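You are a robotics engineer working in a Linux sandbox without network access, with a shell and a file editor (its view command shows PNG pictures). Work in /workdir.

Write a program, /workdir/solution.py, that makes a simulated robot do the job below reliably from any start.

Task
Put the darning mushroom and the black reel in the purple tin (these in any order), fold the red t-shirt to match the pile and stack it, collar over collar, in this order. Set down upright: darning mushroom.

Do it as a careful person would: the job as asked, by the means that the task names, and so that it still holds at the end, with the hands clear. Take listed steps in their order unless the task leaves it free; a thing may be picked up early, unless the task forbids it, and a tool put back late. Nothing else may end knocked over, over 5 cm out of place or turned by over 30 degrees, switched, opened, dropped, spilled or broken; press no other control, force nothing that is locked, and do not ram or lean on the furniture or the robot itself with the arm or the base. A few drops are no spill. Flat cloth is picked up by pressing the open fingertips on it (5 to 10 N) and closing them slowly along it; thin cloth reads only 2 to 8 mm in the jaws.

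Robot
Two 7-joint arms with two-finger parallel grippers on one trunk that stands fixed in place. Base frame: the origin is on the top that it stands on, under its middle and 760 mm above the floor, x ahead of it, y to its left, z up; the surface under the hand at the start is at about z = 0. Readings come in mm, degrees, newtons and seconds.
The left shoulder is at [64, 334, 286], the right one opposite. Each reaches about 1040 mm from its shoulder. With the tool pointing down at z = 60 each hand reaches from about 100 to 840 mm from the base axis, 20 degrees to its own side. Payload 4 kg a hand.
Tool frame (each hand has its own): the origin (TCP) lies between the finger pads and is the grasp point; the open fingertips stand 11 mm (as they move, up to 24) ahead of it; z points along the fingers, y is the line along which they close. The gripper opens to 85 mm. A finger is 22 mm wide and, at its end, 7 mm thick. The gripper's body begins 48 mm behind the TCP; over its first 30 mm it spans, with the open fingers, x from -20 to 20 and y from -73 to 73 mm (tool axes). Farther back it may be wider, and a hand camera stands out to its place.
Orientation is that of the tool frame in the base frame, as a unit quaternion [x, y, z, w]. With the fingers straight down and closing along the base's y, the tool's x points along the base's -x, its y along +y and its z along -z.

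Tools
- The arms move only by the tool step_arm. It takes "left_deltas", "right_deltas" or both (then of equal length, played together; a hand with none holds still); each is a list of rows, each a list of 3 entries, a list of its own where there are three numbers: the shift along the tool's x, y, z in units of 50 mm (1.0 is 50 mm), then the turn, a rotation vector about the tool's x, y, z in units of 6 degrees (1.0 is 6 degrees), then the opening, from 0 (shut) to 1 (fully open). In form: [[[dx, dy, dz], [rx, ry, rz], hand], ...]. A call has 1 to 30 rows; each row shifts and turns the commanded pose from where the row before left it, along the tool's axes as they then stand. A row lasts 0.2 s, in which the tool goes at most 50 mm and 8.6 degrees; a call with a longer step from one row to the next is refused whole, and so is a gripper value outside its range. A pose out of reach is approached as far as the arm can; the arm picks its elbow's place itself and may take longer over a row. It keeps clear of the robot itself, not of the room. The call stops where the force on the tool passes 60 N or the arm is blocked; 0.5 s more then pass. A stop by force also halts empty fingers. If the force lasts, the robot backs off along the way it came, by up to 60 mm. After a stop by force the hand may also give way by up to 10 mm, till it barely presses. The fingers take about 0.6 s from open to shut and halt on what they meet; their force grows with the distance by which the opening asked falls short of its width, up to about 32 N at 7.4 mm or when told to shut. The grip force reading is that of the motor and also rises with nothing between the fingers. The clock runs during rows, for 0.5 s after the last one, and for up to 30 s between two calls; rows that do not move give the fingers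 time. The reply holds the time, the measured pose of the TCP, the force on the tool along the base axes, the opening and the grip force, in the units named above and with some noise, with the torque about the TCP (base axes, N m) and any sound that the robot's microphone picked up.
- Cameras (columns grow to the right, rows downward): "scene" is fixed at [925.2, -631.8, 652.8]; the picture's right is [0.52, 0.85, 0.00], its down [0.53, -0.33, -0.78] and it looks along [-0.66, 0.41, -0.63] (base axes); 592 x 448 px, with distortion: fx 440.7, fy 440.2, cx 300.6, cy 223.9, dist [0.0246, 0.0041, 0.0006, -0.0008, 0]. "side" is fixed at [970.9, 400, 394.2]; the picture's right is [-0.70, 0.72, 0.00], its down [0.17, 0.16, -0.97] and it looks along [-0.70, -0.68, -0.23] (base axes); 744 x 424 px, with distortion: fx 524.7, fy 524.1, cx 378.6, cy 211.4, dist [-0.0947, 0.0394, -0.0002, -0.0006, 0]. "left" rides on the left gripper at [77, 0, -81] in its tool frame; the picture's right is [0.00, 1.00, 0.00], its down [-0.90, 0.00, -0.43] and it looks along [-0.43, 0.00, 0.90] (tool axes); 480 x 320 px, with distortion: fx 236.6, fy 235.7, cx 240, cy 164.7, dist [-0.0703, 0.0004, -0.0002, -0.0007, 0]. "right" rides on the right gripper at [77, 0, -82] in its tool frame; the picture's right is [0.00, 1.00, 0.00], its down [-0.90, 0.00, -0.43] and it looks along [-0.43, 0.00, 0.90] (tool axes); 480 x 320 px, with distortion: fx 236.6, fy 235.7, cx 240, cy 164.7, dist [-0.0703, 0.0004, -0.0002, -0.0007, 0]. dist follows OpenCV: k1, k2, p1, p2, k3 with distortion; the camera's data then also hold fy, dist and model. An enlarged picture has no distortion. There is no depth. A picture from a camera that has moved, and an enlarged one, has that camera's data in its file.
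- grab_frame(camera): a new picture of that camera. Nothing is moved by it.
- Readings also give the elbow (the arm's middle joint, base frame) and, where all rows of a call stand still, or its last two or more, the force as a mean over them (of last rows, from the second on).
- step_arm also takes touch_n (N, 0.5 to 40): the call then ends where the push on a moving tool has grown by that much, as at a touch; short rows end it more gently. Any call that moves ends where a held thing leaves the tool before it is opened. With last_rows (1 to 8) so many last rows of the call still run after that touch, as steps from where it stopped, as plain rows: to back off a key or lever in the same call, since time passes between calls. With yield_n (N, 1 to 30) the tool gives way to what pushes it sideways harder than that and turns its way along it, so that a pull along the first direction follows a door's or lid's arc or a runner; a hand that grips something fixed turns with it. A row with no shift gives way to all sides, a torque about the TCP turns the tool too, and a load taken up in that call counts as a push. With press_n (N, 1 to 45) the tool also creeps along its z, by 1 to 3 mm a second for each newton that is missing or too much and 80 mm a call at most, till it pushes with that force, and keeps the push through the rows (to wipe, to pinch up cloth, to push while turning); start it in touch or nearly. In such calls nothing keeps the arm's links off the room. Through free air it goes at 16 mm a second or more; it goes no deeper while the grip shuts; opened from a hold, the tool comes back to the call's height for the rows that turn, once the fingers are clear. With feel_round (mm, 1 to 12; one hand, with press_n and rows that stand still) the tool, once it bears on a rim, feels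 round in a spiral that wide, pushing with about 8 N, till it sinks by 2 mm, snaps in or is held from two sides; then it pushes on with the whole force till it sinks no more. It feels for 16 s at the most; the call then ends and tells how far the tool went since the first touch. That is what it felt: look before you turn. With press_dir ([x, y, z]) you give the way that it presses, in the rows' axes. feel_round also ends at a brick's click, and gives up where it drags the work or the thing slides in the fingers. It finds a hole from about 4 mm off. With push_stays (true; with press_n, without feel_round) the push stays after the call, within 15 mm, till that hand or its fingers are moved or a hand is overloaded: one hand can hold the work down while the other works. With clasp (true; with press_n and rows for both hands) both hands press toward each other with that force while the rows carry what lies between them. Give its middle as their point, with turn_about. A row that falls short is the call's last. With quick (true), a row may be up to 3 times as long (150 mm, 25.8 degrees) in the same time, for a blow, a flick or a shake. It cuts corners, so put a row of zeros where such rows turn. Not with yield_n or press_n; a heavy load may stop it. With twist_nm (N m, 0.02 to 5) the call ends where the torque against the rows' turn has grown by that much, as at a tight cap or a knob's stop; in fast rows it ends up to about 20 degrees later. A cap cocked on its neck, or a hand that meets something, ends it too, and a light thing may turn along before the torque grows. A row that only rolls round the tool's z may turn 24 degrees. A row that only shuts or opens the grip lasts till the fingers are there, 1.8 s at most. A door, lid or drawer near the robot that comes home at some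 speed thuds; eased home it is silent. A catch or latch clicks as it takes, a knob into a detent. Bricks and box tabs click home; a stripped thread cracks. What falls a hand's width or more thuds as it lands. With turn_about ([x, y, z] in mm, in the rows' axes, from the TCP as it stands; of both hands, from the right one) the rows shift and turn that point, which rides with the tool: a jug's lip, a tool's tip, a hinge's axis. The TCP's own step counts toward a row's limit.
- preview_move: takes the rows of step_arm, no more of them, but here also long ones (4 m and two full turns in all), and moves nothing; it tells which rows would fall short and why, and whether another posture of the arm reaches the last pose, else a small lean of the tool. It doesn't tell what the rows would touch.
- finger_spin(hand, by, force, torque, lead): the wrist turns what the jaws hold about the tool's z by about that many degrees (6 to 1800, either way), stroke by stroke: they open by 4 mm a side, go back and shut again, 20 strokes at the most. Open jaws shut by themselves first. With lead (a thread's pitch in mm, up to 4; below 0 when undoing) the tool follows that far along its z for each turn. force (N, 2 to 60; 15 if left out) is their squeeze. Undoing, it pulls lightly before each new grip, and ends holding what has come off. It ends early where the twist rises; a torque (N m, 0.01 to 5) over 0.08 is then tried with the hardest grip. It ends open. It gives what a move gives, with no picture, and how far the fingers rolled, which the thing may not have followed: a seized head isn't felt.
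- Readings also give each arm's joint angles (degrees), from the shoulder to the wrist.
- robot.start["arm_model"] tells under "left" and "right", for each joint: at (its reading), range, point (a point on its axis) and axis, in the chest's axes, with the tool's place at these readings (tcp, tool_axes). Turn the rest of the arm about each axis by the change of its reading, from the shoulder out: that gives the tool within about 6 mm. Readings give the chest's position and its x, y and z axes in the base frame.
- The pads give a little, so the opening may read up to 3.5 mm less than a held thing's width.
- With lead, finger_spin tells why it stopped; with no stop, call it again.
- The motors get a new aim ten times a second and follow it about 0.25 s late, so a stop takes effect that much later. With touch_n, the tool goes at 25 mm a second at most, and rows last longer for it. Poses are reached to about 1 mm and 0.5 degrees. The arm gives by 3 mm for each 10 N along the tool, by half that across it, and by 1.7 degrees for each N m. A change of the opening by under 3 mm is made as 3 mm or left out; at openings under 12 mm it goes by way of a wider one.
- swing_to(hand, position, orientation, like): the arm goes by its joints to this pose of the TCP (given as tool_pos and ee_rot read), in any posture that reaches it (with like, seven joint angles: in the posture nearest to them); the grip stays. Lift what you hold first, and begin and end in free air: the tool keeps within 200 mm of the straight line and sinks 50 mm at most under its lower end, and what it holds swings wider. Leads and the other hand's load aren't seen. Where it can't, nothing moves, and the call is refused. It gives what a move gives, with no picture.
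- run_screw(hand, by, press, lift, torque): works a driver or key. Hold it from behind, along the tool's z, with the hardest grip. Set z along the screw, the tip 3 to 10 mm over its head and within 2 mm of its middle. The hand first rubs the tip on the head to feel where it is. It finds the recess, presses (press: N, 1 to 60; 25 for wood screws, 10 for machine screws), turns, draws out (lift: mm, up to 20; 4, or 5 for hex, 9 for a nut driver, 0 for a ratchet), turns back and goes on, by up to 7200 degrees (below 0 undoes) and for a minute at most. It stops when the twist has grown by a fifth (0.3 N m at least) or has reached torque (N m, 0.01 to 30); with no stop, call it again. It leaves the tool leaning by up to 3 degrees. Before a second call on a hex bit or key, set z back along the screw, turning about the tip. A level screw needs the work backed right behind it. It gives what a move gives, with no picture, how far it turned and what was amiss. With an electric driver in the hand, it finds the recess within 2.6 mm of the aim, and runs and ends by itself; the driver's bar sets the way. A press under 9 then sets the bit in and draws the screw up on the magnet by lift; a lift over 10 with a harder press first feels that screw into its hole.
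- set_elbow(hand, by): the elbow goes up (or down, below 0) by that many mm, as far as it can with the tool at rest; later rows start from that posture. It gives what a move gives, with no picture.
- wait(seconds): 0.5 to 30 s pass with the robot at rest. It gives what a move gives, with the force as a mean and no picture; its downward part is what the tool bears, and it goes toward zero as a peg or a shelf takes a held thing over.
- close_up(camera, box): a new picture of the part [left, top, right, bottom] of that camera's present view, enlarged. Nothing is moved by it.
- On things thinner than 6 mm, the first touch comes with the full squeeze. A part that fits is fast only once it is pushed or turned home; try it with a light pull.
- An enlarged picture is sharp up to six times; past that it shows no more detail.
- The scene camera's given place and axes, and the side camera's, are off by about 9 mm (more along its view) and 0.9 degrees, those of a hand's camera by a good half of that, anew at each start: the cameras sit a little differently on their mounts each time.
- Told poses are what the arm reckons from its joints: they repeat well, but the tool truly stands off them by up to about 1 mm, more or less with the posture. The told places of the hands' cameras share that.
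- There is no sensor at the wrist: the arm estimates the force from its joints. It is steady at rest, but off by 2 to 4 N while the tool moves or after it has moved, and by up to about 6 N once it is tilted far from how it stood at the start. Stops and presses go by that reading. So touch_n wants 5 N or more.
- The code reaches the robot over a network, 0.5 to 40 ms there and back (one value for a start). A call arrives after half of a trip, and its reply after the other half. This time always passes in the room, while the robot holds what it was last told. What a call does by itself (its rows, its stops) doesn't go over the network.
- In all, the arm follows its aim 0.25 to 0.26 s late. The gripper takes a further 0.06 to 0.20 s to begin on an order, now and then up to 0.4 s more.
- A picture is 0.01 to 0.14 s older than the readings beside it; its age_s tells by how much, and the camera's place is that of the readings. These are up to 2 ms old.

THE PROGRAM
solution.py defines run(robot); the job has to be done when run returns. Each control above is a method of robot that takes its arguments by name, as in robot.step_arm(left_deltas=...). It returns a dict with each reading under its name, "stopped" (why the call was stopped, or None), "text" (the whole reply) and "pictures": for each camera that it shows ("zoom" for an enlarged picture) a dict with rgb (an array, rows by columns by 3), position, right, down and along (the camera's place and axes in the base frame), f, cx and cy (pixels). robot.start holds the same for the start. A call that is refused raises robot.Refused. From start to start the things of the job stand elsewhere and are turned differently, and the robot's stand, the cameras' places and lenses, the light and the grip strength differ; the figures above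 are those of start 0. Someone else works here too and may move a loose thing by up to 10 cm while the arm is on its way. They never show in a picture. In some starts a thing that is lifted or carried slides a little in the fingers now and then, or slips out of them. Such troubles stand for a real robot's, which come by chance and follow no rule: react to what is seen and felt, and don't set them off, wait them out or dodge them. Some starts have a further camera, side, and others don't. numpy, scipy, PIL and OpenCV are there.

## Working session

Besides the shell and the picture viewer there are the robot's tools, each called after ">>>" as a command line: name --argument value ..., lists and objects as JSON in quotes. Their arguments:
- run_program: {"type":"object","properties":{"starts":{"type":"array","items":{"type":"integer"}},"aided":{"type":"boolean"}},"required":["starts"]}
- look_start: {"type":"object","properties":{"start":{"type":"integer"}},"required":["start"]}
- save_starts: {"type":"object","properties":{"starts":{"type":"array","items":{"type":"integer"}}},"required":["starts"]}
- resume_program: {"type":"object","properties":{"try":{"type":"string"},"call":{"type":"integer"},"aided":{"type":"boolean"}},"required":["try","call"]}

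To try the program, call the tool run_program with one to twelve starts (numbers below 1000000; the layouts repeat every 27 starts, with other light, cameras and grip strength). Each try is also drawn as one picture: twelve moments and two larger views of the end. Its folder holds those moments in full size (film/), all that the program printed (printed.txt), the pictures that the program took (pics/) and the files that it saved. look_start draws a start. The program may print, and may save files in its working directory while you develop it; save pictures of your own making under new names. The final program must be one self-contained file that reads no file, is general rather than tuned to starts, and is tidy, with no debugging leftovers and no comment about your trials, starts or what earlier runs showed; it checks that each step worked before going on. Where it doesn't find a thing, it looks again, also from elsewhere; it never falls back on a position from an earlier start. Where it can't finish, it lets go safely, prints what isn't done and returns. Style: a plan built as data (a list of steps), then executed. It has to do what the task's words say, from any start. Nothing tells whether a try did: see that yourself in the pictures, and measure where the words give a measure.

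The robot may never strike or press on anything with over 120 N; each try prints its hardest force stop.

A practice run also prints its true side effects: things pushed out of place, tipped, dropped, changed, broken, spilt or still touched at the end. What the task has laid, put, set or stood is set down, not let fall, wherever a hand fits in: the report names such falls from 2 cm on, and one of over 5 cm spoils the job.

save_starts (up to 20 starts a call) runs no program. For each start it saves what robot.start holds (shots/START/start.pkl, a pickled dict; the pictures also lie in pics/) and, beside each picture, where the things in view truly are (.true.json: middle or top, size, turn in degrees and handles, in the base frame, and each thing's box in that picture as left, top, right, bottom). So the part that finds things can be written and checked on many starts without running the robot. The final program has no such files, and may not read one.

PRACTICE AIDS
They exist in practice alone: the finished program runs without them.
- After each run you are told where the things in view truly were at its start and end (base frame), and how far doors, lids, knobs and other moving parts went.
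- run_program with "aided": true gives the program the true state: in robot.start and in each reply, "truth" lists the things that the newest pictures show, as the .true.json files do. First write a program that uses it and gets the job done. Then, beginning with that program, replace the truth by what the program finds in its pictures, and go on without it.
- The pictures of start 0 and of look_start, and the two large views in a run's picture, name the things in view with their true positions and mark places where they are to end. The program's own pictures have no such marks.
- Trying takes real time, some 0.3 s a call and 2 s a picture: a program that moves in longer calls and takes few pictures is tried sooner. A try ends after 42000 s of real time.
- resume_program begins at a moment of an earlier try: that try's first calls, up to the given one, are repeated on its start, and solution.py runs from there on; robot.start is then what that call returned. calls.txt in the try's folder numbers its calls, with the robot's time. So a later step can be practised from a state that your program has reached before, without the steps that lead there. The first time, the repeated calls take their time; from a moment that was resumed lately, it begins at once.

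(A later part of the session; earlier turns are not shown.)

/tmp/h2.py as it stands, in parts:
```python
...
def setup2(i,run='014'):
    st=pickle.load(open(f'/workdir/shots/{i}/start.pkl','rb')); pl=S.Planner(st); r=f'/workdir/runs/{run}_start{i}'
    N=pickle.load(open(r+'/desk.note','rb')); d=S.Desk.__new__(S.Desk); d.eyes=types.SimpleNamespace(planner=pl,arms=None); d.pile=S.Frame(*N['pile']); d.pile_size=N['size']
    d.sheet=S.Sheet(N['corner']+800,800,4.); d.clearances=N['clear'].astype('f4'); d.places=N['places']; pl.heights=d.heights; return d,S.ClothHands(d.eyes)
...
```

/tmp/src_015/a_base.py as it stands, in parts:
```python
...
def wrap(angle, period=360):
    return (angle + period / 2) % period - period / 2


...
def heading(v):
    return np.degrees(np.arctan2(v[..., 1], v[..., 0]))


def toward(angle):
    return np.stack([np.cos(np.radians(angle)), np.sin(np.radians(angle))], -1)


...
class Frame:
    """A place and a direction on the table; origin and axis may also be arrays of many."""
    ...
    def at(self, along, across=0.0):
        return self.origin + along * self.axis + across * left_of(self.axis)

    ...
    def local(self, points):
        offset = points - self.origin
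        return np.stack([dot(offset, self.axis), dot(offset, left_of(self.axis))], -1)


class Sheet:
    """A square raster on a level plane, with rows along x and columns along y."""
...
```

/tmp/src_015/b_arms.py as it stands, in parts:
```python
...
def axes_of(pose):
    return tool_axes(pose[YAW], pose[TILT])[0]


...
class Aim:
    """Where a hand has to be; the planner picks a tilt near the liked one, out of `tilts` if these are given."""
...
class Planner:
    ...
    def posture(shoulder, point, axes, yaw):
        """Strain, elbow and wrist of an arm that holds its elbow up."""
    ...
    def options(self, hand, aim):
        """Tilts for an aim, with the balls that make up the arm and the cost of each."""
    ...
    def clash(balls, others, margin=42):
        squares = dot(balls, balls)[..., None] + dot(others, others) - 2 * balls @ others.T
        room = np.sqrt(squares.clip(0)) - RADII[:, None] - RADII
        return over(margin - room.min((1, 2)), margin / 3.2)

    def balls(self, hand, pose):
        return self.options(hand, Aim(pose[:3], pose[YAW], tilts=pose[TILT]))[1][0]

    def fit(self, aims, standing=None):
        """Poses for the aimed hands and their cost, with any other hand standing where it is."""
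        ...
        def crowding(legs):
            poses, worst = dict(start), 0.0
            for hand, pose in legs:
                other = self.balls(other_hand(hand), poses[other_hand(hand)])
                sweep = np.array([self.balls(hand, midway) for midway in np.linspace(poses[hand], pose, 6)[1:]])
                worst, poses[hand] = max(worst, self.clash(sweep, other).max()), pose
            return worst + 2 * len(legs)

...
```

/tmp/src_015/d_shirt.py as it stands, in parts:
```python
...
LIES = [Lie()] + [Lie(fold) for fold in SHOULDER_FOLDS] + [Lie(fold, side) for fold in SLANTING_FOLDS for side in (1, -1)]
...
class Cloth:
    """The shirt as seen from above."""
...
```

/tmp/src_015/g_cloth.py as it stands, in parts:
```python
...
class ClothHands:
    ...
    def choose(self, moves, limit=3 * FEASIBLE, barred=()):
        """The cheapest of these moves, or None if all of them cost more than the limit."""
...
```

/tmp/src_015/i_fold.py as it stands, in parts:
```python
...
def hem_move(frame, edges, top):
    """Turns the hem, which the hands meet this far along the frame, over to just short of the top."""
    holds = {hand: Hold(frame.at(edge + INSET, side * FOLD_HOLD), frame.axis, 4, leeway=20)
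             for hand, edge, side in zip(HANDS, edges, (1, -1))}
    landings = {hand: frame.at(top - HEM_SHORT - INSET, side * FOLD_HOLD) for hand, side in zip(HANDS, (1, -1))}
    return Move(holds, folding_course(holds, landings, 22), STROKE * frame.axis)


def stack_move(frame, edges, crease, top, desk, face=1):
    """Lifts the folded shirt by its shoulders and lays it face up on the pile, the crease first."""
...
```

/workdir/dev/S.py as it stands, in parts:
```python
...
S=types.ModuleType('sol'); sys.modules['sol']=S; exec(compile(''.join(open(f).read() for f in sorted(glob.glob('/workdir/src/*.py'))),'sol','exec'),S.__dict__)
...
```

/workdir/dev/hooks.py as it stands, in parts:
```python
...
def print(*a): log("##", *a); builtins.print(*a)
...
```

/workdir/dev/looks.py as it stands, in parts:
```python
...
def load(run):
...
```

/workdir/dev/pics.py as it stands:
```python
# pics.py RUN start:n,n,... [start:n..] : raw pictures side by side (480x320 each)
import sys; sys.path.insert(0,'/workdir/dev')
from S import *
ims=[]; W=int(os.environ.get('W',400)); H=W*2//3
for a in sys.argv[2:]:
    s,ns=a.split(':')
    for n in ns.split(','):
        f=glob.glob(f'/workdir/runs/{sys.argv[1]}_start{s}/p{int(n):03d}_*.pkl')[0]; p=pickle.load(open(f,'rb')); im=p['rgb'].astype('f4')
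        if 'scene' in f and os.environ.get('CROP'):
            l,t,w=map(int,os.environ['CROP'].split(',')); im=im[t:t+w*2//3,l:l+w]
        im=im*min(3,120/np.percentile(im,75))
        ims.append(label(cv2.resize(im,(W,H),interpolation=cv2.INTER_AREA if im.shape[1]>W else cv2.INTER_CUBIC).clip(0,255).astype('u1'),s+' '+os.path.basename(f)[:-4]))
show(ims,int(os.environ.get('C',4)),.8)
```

View /workdir/view/a.png

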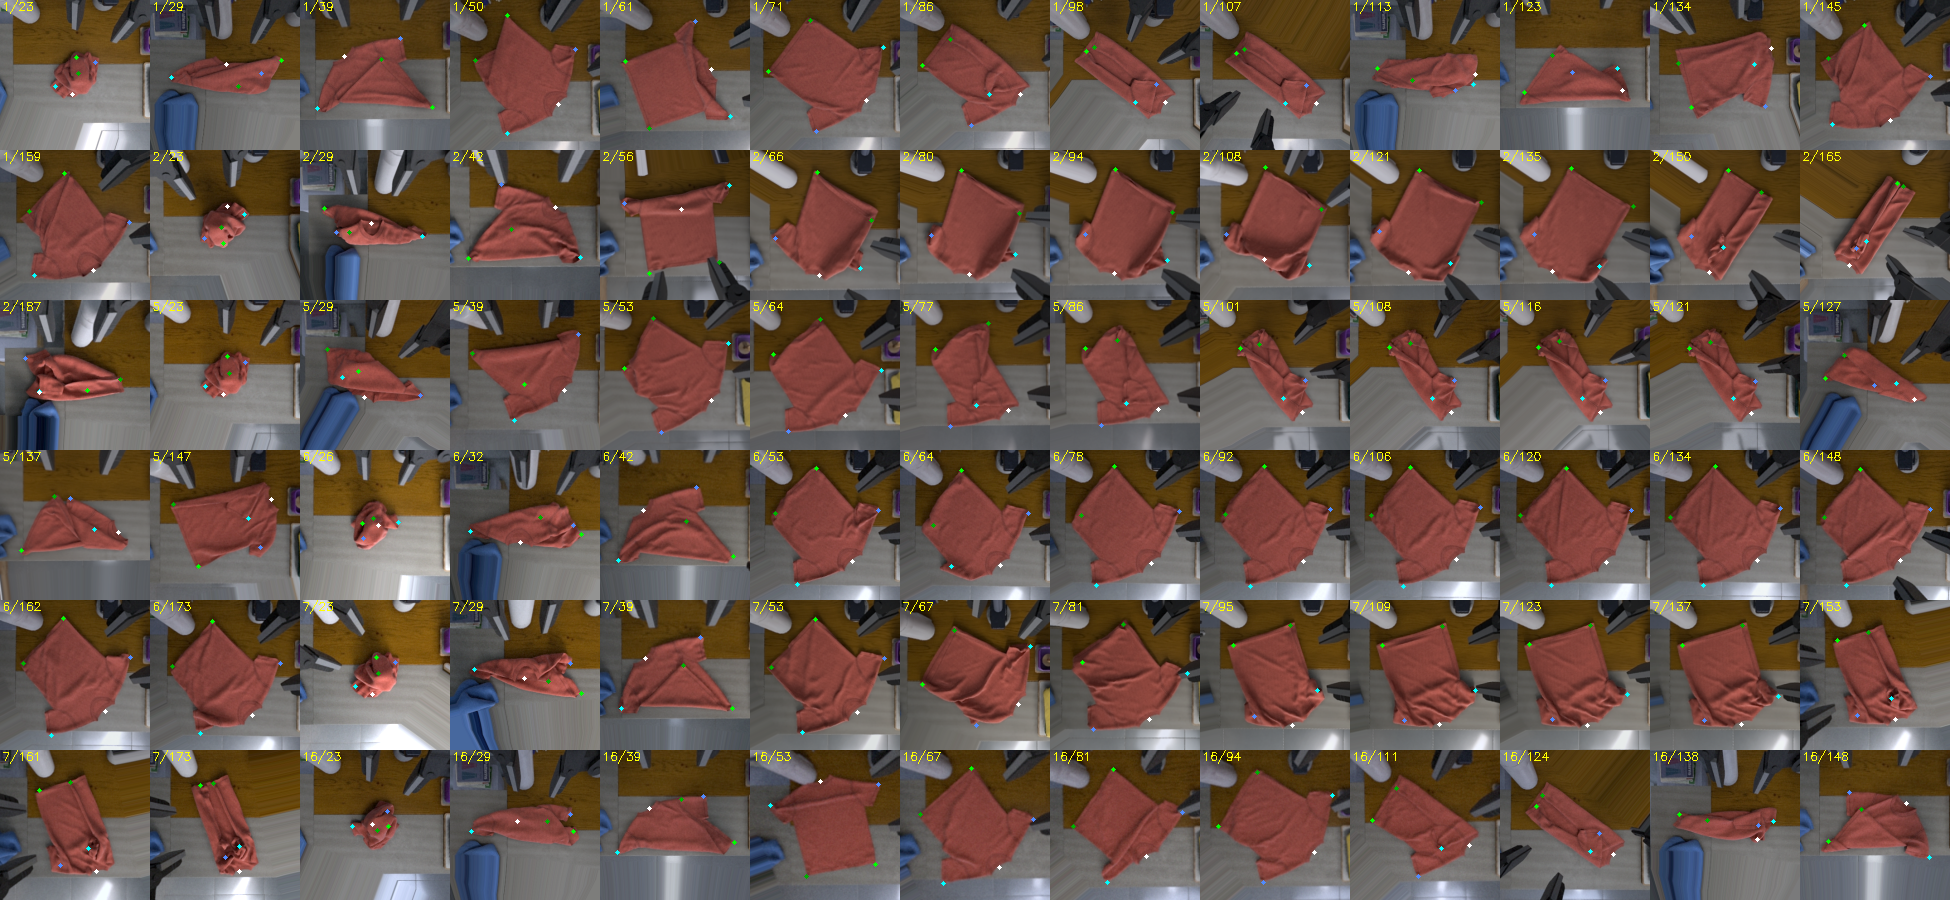

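```bash
cd /workdir; python3 dev/looks.py 015 0,3,4,8,11,12
```

```text
160
```

View /workdir/view/a.png

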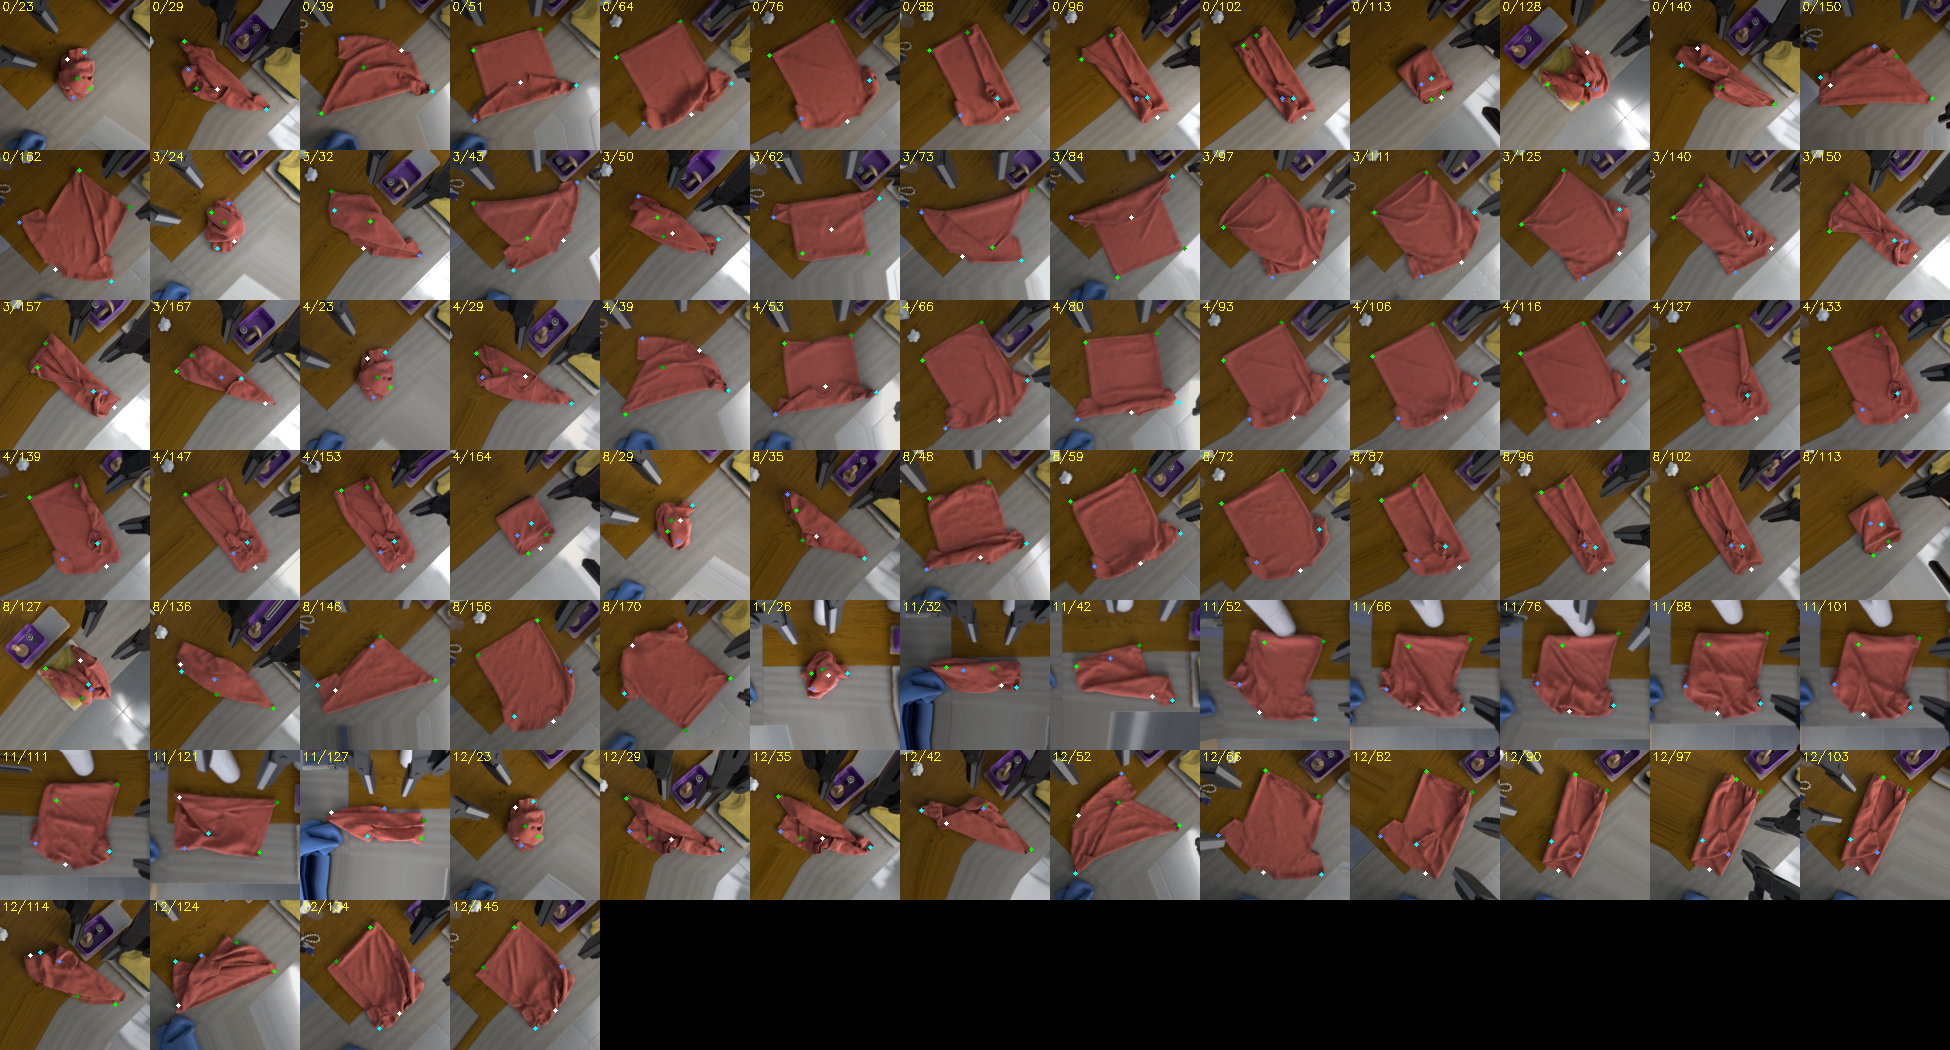

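```bash
cd /workdir; cat > /tmp/h4.py <<'E'
import sys; sys.path.insert(0,'/tmp'); from h2 import *
d,H=setup2(int(sys.argv[1]),'015'); S.LAYER=2.3
ys=np.arange(-250,101,50); print('centre     ',*['%5d'%y for y in ys])
for a in range(-90,91,22):
    for x in map(int,sys.argv[2].split(',')):
        row=[]
        for y in ys:
            ax=S.toward(S.heading(d.pile.axis)+a); fr=S.Frame(d.pile.at(x-404,y-280)-220*ax,ax)
            if max(d.crowding(fr.at(u,v),0) for u in (-5,220,440) for v in (-90,90))>1.5: row.append('    .'); continue
            m=H.choose([S.hem_move(fr,(0,0),440)],20); s=H.choose([S.stack_move(fr,(433,433),212,440,d)],20)
            row.append('%2s/%-2s'%tuple('--' if k is None else round(k.cost) for k in (m,s)))
        if any('/' in r for r in row): print('a%4d x%4d'%(a,x),*row)
E
(python3 /tmp/h4.py 1 250,300,350,400 > /tmp/o1 & python3 /tmp/h4.py 0 150,200,250,300,350 > /tmp/o0; wait; python3 /tmp/h4.py 11 250,300,350,400 > /tmp/o11); for i in 1 0 11; do echo start $i; cat /tmp/o$i; done
```

```text
start 1
centre       -250  -200  -150  -100   -50     0    50   100
a -90 x 250     . 18/-- 10/-- --/--     .     .     .     .
a -90 x 300     . 12/-- 10/-- 18/--     .     .     .     .
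a -90 x 350     . 12/-- 10/-- --/--     .     .     .     .
a -90 x 400     . 13/--  9/-- --/--     .     .     .     .
a -68 x 250  9/--  7/-- 10/--     .     .     .     .     .
a -68 x 300 12/-- 15/-- 10/-- --/--     .     .     .     .
a -68 x 350     .     .  6/-- --/--     .     .     .     .
a -46 x 250     . --/-- --/7      .     .     .     .     .
a -46 x 300     .  8/-- 12/-- --/--     .     .     .     .
a -24 x 250 --/3  --/1  --/1  --/1      .     .     .     .
a -24 x 300 --/4  --/3  19/3  --/1  --/1      .     .     .
a  -2 x 250     .     . --/1      .     . --/1      .     .
a  -2 x 300     .     . --/1  --/1  --/1  --/1  --/1      .
a  20 x 250     .     .     . --/1      .     .     .     .
a  20 x 300 --/1  --/1  19/1  18/1  17/1      .     .     .
a  42 x 250     .     . --/2      . 10/4      .     .     .
a  42 x 300     .     . --/1   9/1      .     .     .     .
a  64 x 250     .     .     . 12/9      .     .     .     .
a  64 x 300 --/2  --/2  --/2   5/--     .     .     .     .
a  64 x 350     . --/3  16/5   4/--     .     .     .     .
a  86 x 250     . --/5  --/5   4/--     .     .     .     .
a  86 x 300     .     . --/2   7/--     .     .     .     .
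a  86 x 350     . --/3  --/4   8/--     .     .     .     .
a  86 x 400     . --/4  19/8   6/--     .     .     .     .
start 0
centre       -250  -200  -150  -100   -50     0    50   100
a -90 x 150 --/-- --/-- --/-- --/--     .     .     .     .
a -90 x 200 --/-- --/-- --/-- --/--     .     .     .     .
a -90 x 250     . --/-- --/-- --/--     .     .     .     .
a -90 x 300     . --/-- --/-- --/--     .     .     .     .
a -90 x 350     . --/-- --/-- --/--     .     .     .     .
a -68 x 150 --/-- --/-- --/--     .     .     .     .     .
a -68 x 200 --/-- --/-- --/--     .     .     .     .     .
a -68 x 250     . --/-- --/--     .     .     .     .     .
a -68 x 300 --/-- --/-- --/-- --/--     .     .     .     .
a -68 x 350     . --/-- --/-- --/--     .     .     .     .
a -46 x 150     . --/-- --/-- --/-- --/-- --/16 --/4      .
a -46 x 200 --/-- --/-- --/-- --/--     .     .     .     .
a -46 x 250     . --/-- --/-- --/--     .     .     .     .
a -46 x 300     . --/-- --/-- --/--     .     .     .     .
a -24 x 150     .     .     . --/6  --/3  --/1      .     .
a -24 x 200 --/-- --/-- --/-- --/10 --/5  --/3  --/1      .
a -24 x 250     . --/--  8/--  3/--  3/13 13/6  13/5      .
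a -24 x 300 --/-- --/-- 10/--  5/--  3/--     .     .     .
a  -2 x 150     .     .     .     . --/2  --/2      .     .
a  -2 x 200 --/19 --/9  --/6  --/4  --/3  11/3      .     .
a  -2 x 250 --/-- 10/18  5/11  3/8   3/6   3/8   4/13     .
a  -2 x 300 --/-- 10/--  5/--  3/16  2/12  3/9  14/15     .
a  20 x 150     .     .     . --/3  --/3  --/6      .     .
a  20 x 200 --/5  --/4  --/4  --/5  --/5  --/14     .     .
a  20 x 250 --/8  --/8  --/7  --/7   7/9   9/--     .     .
a  20 x 300 --/16 --/12 --/12  9/12  6/14  6/--     .     .
a  42 x 150 --/1      .     .     .     .     .     .     .
a  42 x 200 --/2  --/2  --/2  --/4      .     .     .     .
a  42 x 250 --/2  --/2  --/3  --/9      .     .     .     .
a  42 x 300 --/4  --/4  --/4  --/13     .     .     .     .
a  64 x 150     . --/4  --/7      .     .     .     .     .
a  64 x 200 --/4  --/4  --/8      .     .     .     .     .
a  64 x 250 --/4  --/2  --/4  --/--     .     .     .     .
a  64 x 300 --/2  --/2  --/6  --/--     .     .     .     .
a  64 x 350     . --/3  --/3  --/--     .     .     .     .
a  86 x 150 --/19 --/7  --/5  --/--     .     .     .     .
a  86 x 200 --/17 --/7  --/7  --/--     .     .     .     .
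a  86 x 250     . --/8  --/10 --/--     .     .     .     .
a  86 x 300     . --/11 --/10 --/--     .     .     .     .
a  86 x 350     .     . --/4  --/--     .     .     .     .
start 11
centre       -250  -200  -150  -100   -50     0    50   100
a -90 x 250     .     . --/-- --/--     .     .     .     .
a -90 x 300     . --/-- --/-- --/--     .     .     .     .
a -90 x 350     . --/-- --/-- --/--     .     .     .     .
a -90 x 400     . --/-- --/-- --/--     .     .     .     .
a -68 x 250 --/-- --/-- --/-- --/--     .     .     .     .
a -68 x 300     .     . --/-- --/--     .     .     .     .
a -68 x 350     .     . --/-- --/--     .     .     .     .
a -46 x 250     .     .     . --/--     .     .     .     .
a -46 x 300     .     . --/-- --/--     .     .     .     .
a -24 x 250 --/-- 14/--     .     .     .     .     .     .
a -24 x 300 14/--  8/--     .     . --/4      .     .     .
a  -2 x 250     .     .     . --/1      .     .     .     .
a  -2 x 300 --/4      . 18/1  15/1  --/1      . --/1      .
a  20 x 250 --/1  --/1      .     .     . --/2      .     .
a  20 x 300 --/1  --/1      .     . --/1  --/5      .     .
a  42 x 250 --/1  --/1  --/1  --/1      .     .     .     .
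a  42 x 300 --/1  --/1  --/1  --/1      .     .     .     .
a  64 x 250 --/1  --/2  --/1  --/8      .     .     .     .
a  64 x 300     .     . --/2  --/17     .     .     .     .
a  64 x 350     .     . --/1  --/--     .     .     .     .
a  86 x 250     .     . --/1  --/--     .     .     .     .
a  86 x 300     .     . --/1  --/--     .     .     .     .
a  86 x 350     . --/2  --/1  --/--     .     .     .     .
a  86 x 400     . --/2  --/2  --/--     .     .     .     .
```

```bash
cd /workdir; cat > /tmp/h5.py <<'E'
import sys; sys.path.insert(0,'/tmp'); from h2 import *
import itertools
d,H=setup2(int(sys.argv[1]),'015'); pl=H.planner
I=lambda v:np.rint(v).astype(int).tolist()
for a,x,y in eval(sys.argv[2]):
    ax=S.toward(S.heading(d.pile.axis)+a); fr=S.Frame(d.pile.at(x-404,y-280)-220*ax,ax)
    m=H.choose([S.hem_move(fr,(0,0),440)],200)
    print((a,x,y),'cost',round(m.cost,1),'yaws',I(list(m.yaws.values())),'inward',[I(S.wrap(S.heading(h.inward)-S.heading(ax))) for h in m.holds.values()])
    for poses in [m.pinches]+m.path:
        c={h:float(pl.options(h,S.Aim(p[:3],p[3],tilts=p[4:6]))[2][0]) for h,p in poses.items()}
        st={h:float(pl.posture(pl.shoulder[h],p[:3],S.axes_of(p),p[3])[0]) for h,p in poses.items()}
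        print('    ',{h:(I(p[:6]),round(c[h],1),round(st[h],1)) for h,p in poses.items()},'clash %.1f'%pl.clash(pl.balls('left',poses['left'])[None],pl.balls('right',poses['right']))[0])
E
python3 /tmp/h5.py 1 "[(0,330,-20),(0,330,-120),(42,320,-150),(86,350,-150),(-24,320,-120)]"
```

```text
(0, 330, -20) cost 64.4 yaws [-68, 92] inward [20, 0]
     {'left': ([124, 48, 4, -68, -7, 30], 5.7, 0.0), 'right': ([133, -112, 1, 92, 5, -12], 3.5, 0.7)} clash 52.4
     {'left': ([180, 50, 84, -68, -28, -28], 0.7, 0.1), 'right': ([186, -100, 84, 92, -7, 0], 0.0, 0.0)} clash 0.1
     {'left': ([269, 53, 139, -68, -21, -14], 0.3, 0.0), 'right': ([275, -97, 139, 92, 7, 7], 0.0, 0.0)} clash 0.0
     {'left': ([397, 59, 145, -68, -21, -14], 0.3, 0.0), 'right': ([403, -91, 145, 92, 7, 7], 0.0, 0.0)} clash 0.0
     {'left': ([486, 63, 99, -68, -21, -14], 0.3, 0.0), 'right': ([492, -87, 99, 92, 7, 7], 0.0, 0.0)} clash 0.0
     {'left': ([520, 64, 24, -68, 5, -11], 0.1, 0.0), 'right': ([526, -86, 27, 92, -1, 30], 0.4, 0.0)} clash 0.0
(0, 330, -120) cost 56.4 yaws [-88, 92] inward [0, 0]
     {'left': ([131, -62, 1, -88, 5, -12], 24.6, 4.4), 'right': ([137, -212, 2, 92, 6, -18], 11.2, 11.1)} clash 19.9
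     {'left': ([184, -50, 84, -88, 7, -7], 0.1, 0.1), 'right': ([190, -200, 84, 92, -35, 14], 0.6, 0.0)} clash 0.0
     {'left': ([273, -47, 139, -88, -21, -28], 0.5, 0.0), 'right': ([279, -196, 139, 92, -7, 14], 0.1, 0.0)} clash 0.1
     {'left': ([401, -41, 145, -88, -7, -28], 0.3, 0.0), 'right': ([407, -191, 145, 92, 7, 14], 0.1, 0.0)} clash 0.0
     {'left': ([490, -37, 99, -88, -7, -28], 0.3, 0.0), 'right': ([496, -187, 99, 92, 7, 14], 0.1, 0.0)} clash 0.0
     {'left': ([524, -36, 27, -88, 1, -30], 0.4, 0.0), 'right': ([530, -186, 25, 92, -1, 18], 0.1, 0.0)} clash 0.0
(42, 320, -150) cost 10.2 yaws [-206, -46] inward [20, 0]
     {'left': ([132, -247, 4, -206, -25, 17], 4.8, 1.3), 'right': ([233, -348, 5, -46, -22, 29], 0.5, 0.0)} clash 0.8
     {'left': ([172, -209, 84, -206, 0, -7], 0.0, 0.0), 'right': ([277, -316, 84, -46, -14, 0], 0.1, 0.0)} clash 0.0
     {'left': ([236, -146, 139, -200, 7, -7], 0.0, 0.0), 'right': ([341, -253, 139, -46, 0, 0], 0.0, 0.0)} clash 0.0
     {'left': ([327, -57, 145, -185, 0, -7], 0.0, 0.0), 'right': ([432, -164, 145, -46, 0, 0], 0.0, 0.0)} clash 0.0
     {'left': ([391, 6, 99, -174, 0, -7], 0.0, 0.0), 'right': ([496, -101, 99, -46, 0, 0], 0.0, 0.0)} clash 0.0
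     {'left': ([415, 29, 23, -170, 6, 1], 0.0, 0.0), 'right': ([520, -78, 22, -46, 0, 0], 0.0, 0.0)} clash 0.0
(86, 350, -150) cost 27.7 yaws [-22, 18] inward [-20, 20]
     {'left': ([292, -364, 1, -22, 13, 0], 2.3, 2.3), 'right': ([456, -361, 1, 18, 10, 8], 1.7, 1.6)} clash 19.2
     {'left': ([291, -308, 84, -22, 14, -21], 0.3, 0.0), 'right': ([441, -312, 84, 18, -7, 7], 0.0, 0.0)} clash 0.0
     {'left': ([293, -218, 139, -22, 14, -14], 0.2, 0.0), 'right': ([443, -223, 139, 18, -7, 7], 0.0, 0.0)} clash 0.0
     {'left': ([297, -91, 145, -22, 14, 0], 0.1, 0.0), 'right': ([447, -95, 145, 18, -14, 0], 0.1, 0.0)} clash 0.0
     {'left': ([299, -1, 99, -22, 14, 7], 0.1, 0.0), 'right': ([449, -5, 99, 18, -7, -7], 0.0, 0.0)} clash 0.0
     {'left': ([300, 32, 22, -22, 0, 0], 0.0, 0.0), 'right': ([450, 28, 26, 18, -23, -8], 0.2, 0.0)} clash 0.0
(-24, 320, -120) cost 19.2 yaws [48, 68] inward [-20, 0]
     {'left': ([166, 32, 0, 48, 0, -8], 6.0, 5.9), 'right': ([107, -118, 1, 68, 0, -13], 1.5, 0.5)} clash 9.2
     {'left': ([216, 10, 84, 48, -21, -21], 0.4, 0.0), 'right': ([161, -129, 84, 68, -7, -7], 0.0, 0.0)} clash 0.0
     {'left': ([299, -22, 139, 48, 0, -21], 0.2, 0.0), 'right': ([244, -162, 139, 68, -7, 7], 0.0, 0.0)} clash 0.0
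     {'left': ([418, -69, 145, 48, 0, -21], 0.2, 0.0), 'right': ([363, -209, 145, 68, 0, 7], 0.0, 0.0)} clash 0.0
     {'left': ([501, -102, 99, 48, 0, -21], 0.2, 0.0), 'right': ([446, -242, 99, 68, 0, 7], 0.0, 0.0)} clash 0.0
     {'left': ([532, -115, 25, 48, -12, -13], 0.1, 0.0), 'right': ([477, -254, 24, 68, 4, 11], 0.2, 0.1)} clash 0.0
```

```bash
cd /workdir; for s in 1 5 12 2; do echo == $s; grep -B11 -E "^## .*(come into|not where)" runs/015_start$s/log.txt | grep -E "CHOSE|CORR|pinch t|^##" | sed -E 's/ j\[[^]]*\]//g; s/\[[0-9]+s\]//' | cut -c1-150; done | head -75
```

```text
== 1
  . pinch t=426.2 n6  r [348 72 4 167 0 0] F[1 -1 2] g0.0 
  . pinch t=427.1 n2  r [350 88 67 168 0 0] F[-1 -1 0] g40.0 
CORR p104_pinch_right.pkl [-4, 4]
  . pinch t=427.9 n1  r [349 92 67 167 0 0] F[0 -1 -1] g40.0 
  . pinch t=431.5 n14  r [349 93 2 167 0 0] F[-1 -1 3] g40.0 
  . pinch t=433.2 n6  r [345 76 4 167 0 1] F[-1 1 5] g0.0 
  . pinch t=434.1 n2  r [349 92 67 167 0 0] F[1 -2 0] g40.0 
  trouble in pinch the cloth does not come into the fingers
## spread the shirt face down: the cloth does not come into the fingers
== 5
  . pinch t=430.3 n1  l [115 -162 4 -31 -13 13] F[2 2 4] g40.5 
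  . pinch t=431.0 n1  r [214 -266 8 -51 -22 36] F[3 -2 9] g40.1 
  . pinch t=432.8 n6  l [124 -146 6 -31 -13 13] F[1 -1 0] g2.4 | r [228 -253 11 -51 -22 36] F[1 -3 1] g0.0 
  . pinch t=433.7 n2  r [214 -265 77 -51 -22 36] F[2 -1 2] g40.1 
CORR p105_pinch_right.pkl [-3, -2]
  . pinch t=434.4 n1  r [216 -268 77 -51 -22 36] F[2 0 2] g40.1 
  . pinch t=438.0 n15  r [215 -267 8 -51 -23 36] F[3 -2 9] g40.1 
  . pinch t=439.7 n6  r [230 -255 10 -51 -22 36] F[1 -2 1] g0.0 
  . pinch t=440.7 n2  r [215 -267 76 -51 -22 36] F[2 -1 1] g40.1 
  trouble in pinch the cloth does not come into the fingers
## fold up the shirt's hem: the cloth does not come into the fingers
  . pinch t=466.3 n14  r [521 -30 2 -81 0 0] F[-1 -2 7] g40.5 
  . pinch t=468.3 n6  r [504 -32 4 -81 0 0] F[3 0 6] g0.0 
  . pinch t=469.9 n2  r [521 -31 67 -81 0 0] F[1 0 0] g40.1 
CORR p113_pinch_right.pkl [9, 0]
  . pinch t=470.7 n1  r [527 -32 67 -81 0 0] F[-1 0 0] g40.1 
  . pinch t=474.4 n14  r [528 -31 3 -81 0 0] F[1 0 3] g40.1 
  . pinch t=476.1 n6  r [512 -34 4 -81 0 0] F[3 1 5] g0.0 
  . pinch t=477.0 n2  r [527 -33 67 -81 0 0] F[1 0 0] g40.1 
  trouble in pinch the cloth does not come into the fingers
## spread the shirt face down: the cloth does not come into the fingers
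  . pinch t=501.5 n1  r [534 -29 68 -77 0 0] F[1 2 1] g40.1 
  . pinch t=504.9 n14  r [534 -29 2 -77 0 0] F[2 -1 9] g40.5 
  . pinch t=506.6 n6  r [519 -33 4 -77 0 0] F[4 0 6] g0.0 
  . pinch t=507.5 n2  r [534 -29 68 -77 0 0] F[1 0 0] g40.1 
CORR p118_pinch_right.pkl [8, -2]
  . pinch t=508.3 n1  r [539 -29 67 -77 0 0] F[0 0 0] g40.1 
  . pinch t=511.6 n14  r [540 -28 2 -77 0 0] F[0 0 9] g40.5 
  . pinch t=513.4 n6  r [525 -32 4 -77 0 0] F[3 0 6] g0.0 
  . pinch t=514.5 n2  r [540 -29 69 -77 0 0] F[1 0 -1] g40.1 
  trouble in pinch the cloth does not come into the fingers
## spread the shirt face down: the cloth does not come into the fingers
== 12
  . pinch t=150.9 n2  r [362 -512 5 -32 -15 10] F[-1 2 13] g41.5 
  . pinch t=152.6 n6  l [605 -108 3 -29 5 -3] F[0 1 5] g2.5 | r [371 -498 7 -33 -15 10] F[-1 -4 12] g0.0 
  . pinch t=153.6 n2  r [361 -513 71 -33 -15 10] F[-2 -2 1] g40.0 
CORR p032_pinch_right.pkl [-3, 0]
  . pinch t=154.4 n1  r [362 -514 70 -33 -15 10] F[0 -1 3] g40.0 
  . pinch t=158.0 n14  r [362 -514 6 -33 -15 10] F[0 -1 4] g40.0 
  . pinch t=159.7 n6  r [371 -499 7 -33 -15 10] F[-1 -2 4] g0.0 
  . pinch t=160.7 n2  r [362 -514 71 -33 -15 10] F[0 0 2] g40.0 
  trouble in pinch the cloth does not come into the fingers
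## spread the shirt face down: the cloth does not come into the fingers
== 2
CHOSE cost 6.5 span 0 left [197, -9] in -54 -> [503, -216, 26] right [117, -136] in -34 -> [419, -341, 26] stroke -34 cpu 0.2
CORR p167_pinch_left.pkl [6, 11]
  trouble in pinch the cloth is not where it was seen
## fold up the shirt's hem: the cloth is not where it was seen
CHOSE cost 6.3 span 0 left [196, -4] in -54 -> [498, -207, 26] right [118, -132] in -34 -> [415, -332, 26] stroke -34 cpu 0.2
CORR p172_pinch_left.pkl [8, 6]
  trouble in pinch the cloth is not where it was seen
## fold up the shirt's hem: the cloth is not where it was seen
```

```bash
cd /workdir; python3 dev/pics.py 015 1:103,104 5:103,104,105,112 12:30,31 2:166,167,168,173
```

```text
(no output)
```

View /workdir/view/a.png

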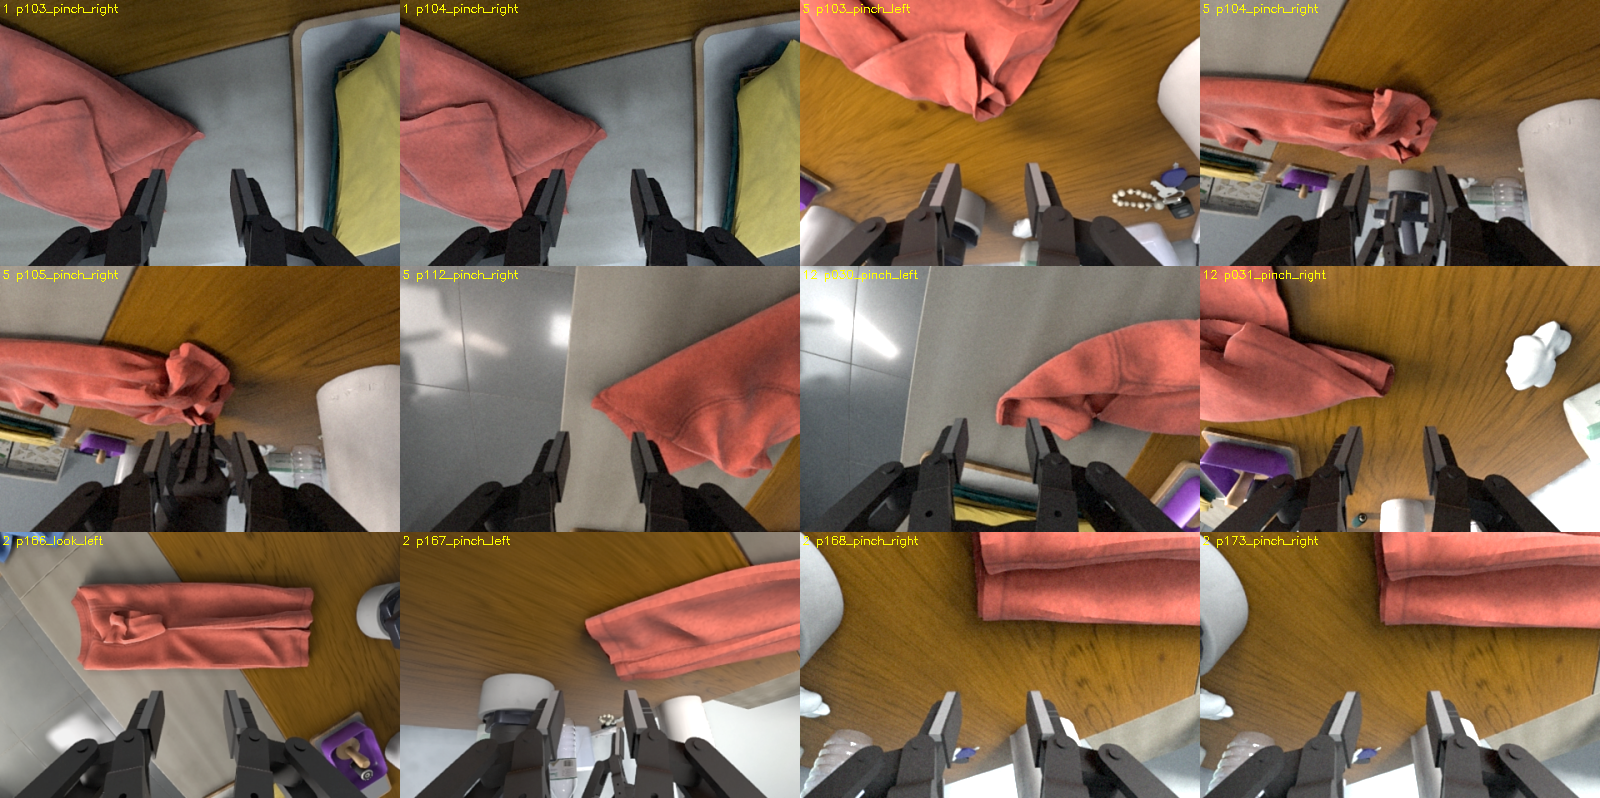

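```bash
cd /workdir; cat > /tmp/w1.py <<'E'
import sys,re; sys.path.insert(0,'/workdir/dev')
from looks import *
L={(d['start'],d['n']):d for d in load('015')}
for s,ns in {0:(76,88,96,102),1:(71,86,98),2:(135,150,165),4:(116,127,133,139,147,153),7:(137,153,161,173),8:(72,87,96,102),12:(66,82,90,97,103),16:(94,111,124)}.items():
    d=L[s,ns[0]]; sh=S.Sheet(d['centre'],440,2.); c=S.Cloth(sh,d['mask'],d['rgb'].astype('f4')); fr=c.fit(S.LIES[0])[1]
    for n in ns:
        d=L[s,n]; sh=S.Sheet(d['centre'],440,2.); u,v=fr.local(sh.points[d['mask']]).T
        print(s,n,'u',int(u.min()),int(u.max()),' '.join('%4d/%4d'%(v[abs(u-k)<4].max(),v[abs(u-k)<4].min()) for k in (40,120,210,300,370)),' truth',np.rint(fr.local(d['truth'][:,:2])).astype(int).tolist())
E
python3 /tmp/w1.py
```

```text
0 76 u 6 439  157/-158  158/-157  160/-159  203/-187  187/-191  truth [[10, -166], [16, 150], [320, 165], [321, -179], [432, -5]]
0 88 u 0 435   80/-155   79/-156   75/-159   69/-187   66/-189  truth [[5, -162], [17, 22], [335, -3], [320, -180], [431, -6]]
0 96 u -1 436   76/-142   81/ -99   85/ -82   88/ -64   91/ -54  truth [[45, -146], [19, 19], [335, 26], [314, -19], [431, 24]]
0 102 u -3 437   75/ -93   81/ -92   85/ -84   88/ -66   90/ -55  truth [[25, -55], [15, 17], [335, 26], [313, -21], [431, 24]]
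1 71 u 4 439  152/-160  156/-160  159/-160  203/-230  202/-189  truth [[6, -155], [20, 136], [348, 235], [333, -236], [427, 5]]
1 86 u 1 438   80/-157   86/-158   85/-159   82/-228   69/-188  truth [[4, -152], [34, 14], [316, -78], [335, -233], [427, 8]]
1 98 u -2 440   82/ -90   86/ -93   87/ -90   83/ -90   73/ -91  truth [[14, -24], [32, 11], [319, -74], [344, 47], [427, 8]]
2 135 u -2 440  160/-161  162/-160  163/-159  191/-187  164/-191  truth [[-5, -155], [-3, 163], [299, 175], [329, -141], [425, 12]]
2 150 u -3 438   84/-159   85/-158   78/-157   73/-186   73/-187  truth [[-4, -154], [3, 19], [298, 6], [329, -141], [423, 11]]
2 165 u -7 435   89/ -57   87/ -66   82/ -72   77/ -72   76/ -77  truth [[2, -5], [0, 27], [295, 14], [341, -8], [419, 6]]
4 116 u 4 439  159/-160  161/-160  160/-160  188/-187  191/-180  truth [[5, -157], [19, 151], [330, 181], [312, -154], [431, 1]]
4 127 u 3 440  137/-161  116/-161   89/-161   86/-189   83/-182  truth [[4, -157], [37, 119], [325, 14], [312, -154], [431, 0]]
4 133 u 2 440  100/-160  105/-160   91/-162   87/-191   84/-183  truth [[3, -154], [55, 60], [321, 16], [312, -154], [431, 0]]
4 139 u 3 440   93/-160   82/-160   91/-162   87/-191   83/-182  truth [[3, -154], [54, 52], [322, 15], [312, -154], [431, 0]]
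4 147 u -2 433   97/-115   90/-103  104/ -84  104/ -66  103/ -55  truth [[3, -96], [53, 52], [317, 41], [331, -35], [432, 22]]
4 153 u 0 439   90/ -97   87/-101  101/ -88  102/ -71  102/ -59  truth [[9, -59], [51, 51], [317, 41], [331, -36], [432, 22]]
7 137 u 15 438  162/-158  159/-162  157/-156  170/-181  171/-191  truth [[26, -134], [21, 143], [368, 198], [368, -145], [433, 5]]
7 153 u 18 447   82/-153   87/-156   92/-150   96/-175  108/-184  truth [[23, -132], [30, 9], [339, 18], [365, -145], [433, 5]]
7 161 u 18 450   81/-152   88/-156   92/-150   96/-175   92/-183  truth [[23, -132], [30, 9], [332, -3], [365, -145], [436, -1]]
7 173 u 17 449   82/ -89   87/ -91   92/ -85   97/ -83   97/ -85  truth [[27, -49], [32, 7], [331, 33], [361, -39], [436, -1]]
8 72 u 2 438  158/-158  160/-160  161/-161  206/-192  181/-176  truth [[0, -151], [10, 151], [315, 160], [302, -151], [427, -2]]
8 87 u -9 430   73/-155   73/-159   71/-161   65/-190   64/-173  truth [[-2, -150], [15, 9], [316, -10], [302, -151], [428, -3]]
8 96 u -14 434   75/-114   73/-106   68/ -98   61/ -96   55/ -92  truth [[-6, -78], [16, 8], [323, 2], [293, -37], [427, -16]]
8 102 u -12 434   76/ -94   72/-103   68/-100   61/ -96   55/ -92  truth [[0, -42], [16, 9], [323, 2], [293, -37], [427, -16]]
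12 66 u 3 435  133/-159  154/-159  160/-161  232/-226  208/-174  truth [[4, -158], [25, 104], [338, 241], [346, -246], [424, -2]]
12 82 u 3 432   71/-170   75/-170   77/-171   72/-243   66/-202  truth [[4, -160], [17, 64], [320, -84], [345, -246], [424, 1]]
12 90 u -2 437   81/-110   85/-104   87/ -94   82/ -88   76/ -85  truth [[2, -88], [18, 66], [317, -77], [329, 53], [424, -2]]
12 97 u -2 434   81/ -87   83/-105   80/-102   74/ -96   68/ -93  truth [[11, -35], [21, 81], [317, -77], [328, 53], [424, -2]]
12 103 u 4 436   88/ -88   90/ -89   88/ -90   81/ -89   74/ -87  truth [[9, -42], [21, 82], [315, -78], [328, 53], [423, -3]]
16 94 u 7 440  152/-161  156/-164  160/-153  229/-233  172/-176  truth [[22, -154], [23, 138], [350, 244], [321, -242], [430, -6]]
16 111 u 0 437   81/-161   81/-156   80/-151   79/-230   78/-172  truth [[15, -155], [22, 21], [335, -84], [324, -239], [428, -2]]
16 124 u 6 443   85/ -88   85/ -94   80/ -94   78/ -92   76/ -93  truth [[28, -29], [21, 26], [336, -55], [323, 34], [429, -6]]
```

```bash
cd /workdir; grep -vE "^  \. (cal|things|desk|look|ready|pile)" runs/015_start3/log.txt | sed -E 's/ j\[[^]]*\]//g; s/\[[0-9]+s\]//; s/like.*//' | cut -c1-170 | head -58; python3 - <<'E'
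import pickle,glob
for f in sorted(glob.glob('/workdir/runs/015_start3/p*.pkl'))[5:]:
    p=pickle.load(open(f,'rb')); T={t['name']:t for t in p['truth'] or []}
    cur=[(n[:8],[round(x) for x in T[n]['centre']]) for n in ('darning mushroom','black reel') if n in T and 'centre' in T[n]]
    if len(cur)==2 and cur!=globals().get('last'): print(f[-24:],cur); last=cur
E
```

```text
CAL {'left': [-2, -3, 5], 'right': [-4, -2, 4]}
TIN p005_things_left.pkl [353, -246] -48 true [351.0, -242.0, 27.0] 133.0
FIND p006_things_zleft.pkl darning mushroom True [243, -168] 0.98 true [242.0, -165.0, 41.0] 0
FIND p007_things_zleft.pkl black reel True [270, -97] 0.91 true [267.0, -95.0, 29.0] 0
  . approach t=13.9 swing  l [243 -171 180 -85 0 -6] F[1 -1 1] g40.3 
  . approach t=15.0 n3  l [243 -171 82 -85 0 -6] F[1 1 0] g49.0 
FIND p008_approach_left.pkl darning mushroom True [243, -166] 0.88 true [242.0, -165.0, 41.0] 0
  . stow t=16.4 n4  l [243 -168 35 -85 1 -6] F[0 1 1] g49.0 
  . stow t=17.4 n1  l [243 -168 35 -85 1 -6] F[0 1 1] g27.4 
  . stow t=18.4 n1  l [244 -168 36 -85 1 -6] F[0 0 1] g21.3 
  . stow t=20.7 n8  l [332 -224 85 -85 1 -6] F[0 0 0] g21.3 
TIN p009_stow_left.pkl [351, -244] -51 true [351.0, -242.0, 27.0] 133.0
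  . stow t=21.7 n1  l [332 -222 85 -85 1 -6] F[1 0 -1] g21.3 
  . stow t=25.8 n20  l [332 -222 39 -85 1 -6] F[0 0 2] g21.3 
  ! stopped in row 18 (left hand): the force on the tool changed by as much as was asked; the commanded pose now lies on the row's line, as far along as the tool got
  . stow t=27.3 n3  l [332 -222 39 -85 1 -6] F[1 0 1] g35.0 
  . stow t=28.6 n4  l [332 -222 129 -85 1 -6] F[0 1 0] g35.0 
FIND p010_stow_left.pkl darning mushroom True [332, -219] 0.85 true [331.0, -219.0, 45.0] 0
TIN p011_things_left.pkl [354, -242] -48 true [351.0, -242.0, 27.0] 133.0
FIND p012_things_zleft.pkl black reel True [270, -96] 0.89 true [267.0, -95.0, 29.0] 0
FIND p013_things_zleft.pkl darning mushroom True [333, -219] 0.85 true [331.0, -219.0, 45.0] 0
  . approach t=35.8 swing  l [270 -96 180 -79 0 0] F[0 0 0] g39.5 
  . approach t=44.3 swing  r [427 -429 420 -15 0 0] F[0 -1 -1] g39.9 
  . approach t=45.4 n3  l [270 -96 65 -79 0 0] F[0 0 1] g53.6 | r [427 -429 420 -15 0 0] F[0 -1 -2] g39.9 
FIND p014_approach_left.pkl black reel True [268, -97] 0.92 true [267.0, -95.0, 29.0] 0
  . stow t=46.8 n4  l [268 -97 18 -79 0 0] F[0 1 1] g53.6 
  . stow t=47.9 n1  l [268 -97 18 -79 0 0] F[0 1 1] g30.8 
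  . stow t=48.8 n1  l [268 -97 18 -79 0 0] F[0 1 1] g23.9 
  . stow t=52.0 n13  l [375 -265 68 -79 0 0] F[0 1 1] g23.9 
TIN p015_stow_left.pkl [352, -244] -45 true [351.0, -242.0, 27.0] 133.0
  . stow t=53.0 n1  l [374 -266 68 -79 0 0] F[0 0 0] g23.9 
  . stow t=54.4 n20  l [375 -266 64 -79 0 0] F[1 1 2] g23.9 
  ! stopped in row 4 (left hand): the force on the tool changed by as much as was asked; the commanded pose now lies on the row's line, as far along as the tool got
  . stow t=55.2 n1  l [373 -265 68 -79 0 0] F[0 0 0] g23.9 
TIN p016_stow_left.pkl [352, -244] -45 true [351.0, -242.0, 27.0] 133.0
  . stow t=56.2 n1  l [368 -260 68 -79 0 0] F[1 0 0] g23.9 
  . stow t=57.6 n20  l [369 -261 66 -79 0 0] F[1 0 2] g23.9 
  ! stopped in row 4 (left hand): the force on the tool changed by as much as was asked; the commanded pose now lies on the row's line, as far along as the tool got
  . stow t=58.9 n3  l [368 -260 65 -79 0 0] F[-1 0 1] g39.1 
  . stow t=60.2 n4  l [368 -260 155 -79 0 0] F[-1 0 0] g39.1 
FIND p017_stow_left.pkl black reel True [369, -290] 0.94 true [368.0, -290.0, 33.0] 0
NECK p021_pile_zleft.pkl 0.017 true face 
NECK p021_pile_zleft.pkl 0.187 true face 
DESK [453, -6] 47 [216, 178] true [446.0, -8.0, 40.0] 135.0 places 999
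PLACER cpu 29.0 least 14.0
LOOK p024_look_right.pkl t=101.2 wall=426 spread 0.20 truth [[622, -404, 1], [666, -347, 1], [779, -379, 1], [581, -329, 1], [749, -301, 5]] 0.2 111.0
LIE None
CHOSE None cpu 0.0
TRY drags
CHOSE cost 5.4 span 0 right [581, -332] in -18 -> [674, -152, 10] stroke 60 cpu 0.1
  PREVIEW 24 every row is in reach
CORR p025_pinch_right.pkl [-2, 1]
  . pinch t=105.5 n1  r [560 -325 68 72 0 0] F[-1 0 0] g39.9 
  . pinch t=108.8 n14  r [562 -325 1 72 0 0] F[-2 1 7] g40.3 
  . pinch t=110.5 n6  r [578 -330 3 72 0 0] F[-2 2 6] g2.7 
  . carry t=116.0 n25  r [401 -626 523 -30 14 -10] F[0 1 0] g2.7 
  . carry t=121.4 n24  r [675 -151 10 -30 0 0] F[0 0 0] g2.7 
  . letgo t=124.3 n11  r [691 -123 77 -30 0 0] F[1 -1 0] g29.6 
rt3/p005_things_left.pkl [('darning ', [242, -165, 41]), ('black re', [267, -95, 29])]
tart3/p009_stow_left.pkl [('darning ', [332, -221, 91]), ('black re', [267, -95, 29])]
tart3/p010_stow_left.pkl [('darning ', [331, -219, 45]), ('black re', [267, -95, 29])]
tart3/p015_stow_left.pkl [('darning ', [367, -265, 32]), ('black re', [375, -262, 79])]
tart3/p016_stow_left.pkl [('darning ', [368, -263, 32]), ('black re', [374, -263, 79])]
tart3/p017_stow_left.pkl [('darning ', [381, -250, 32]), ('black re', [368, -290, 33])]
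art3/p040_letgo_left.pkl [('darning ', [380, -250, 32]), ('black re', [367, -290, 33])]
art3/p059_letgo_left.pkl [('darning ', [379, -252, 32]), ('black re', [366, -291, 33])]
```

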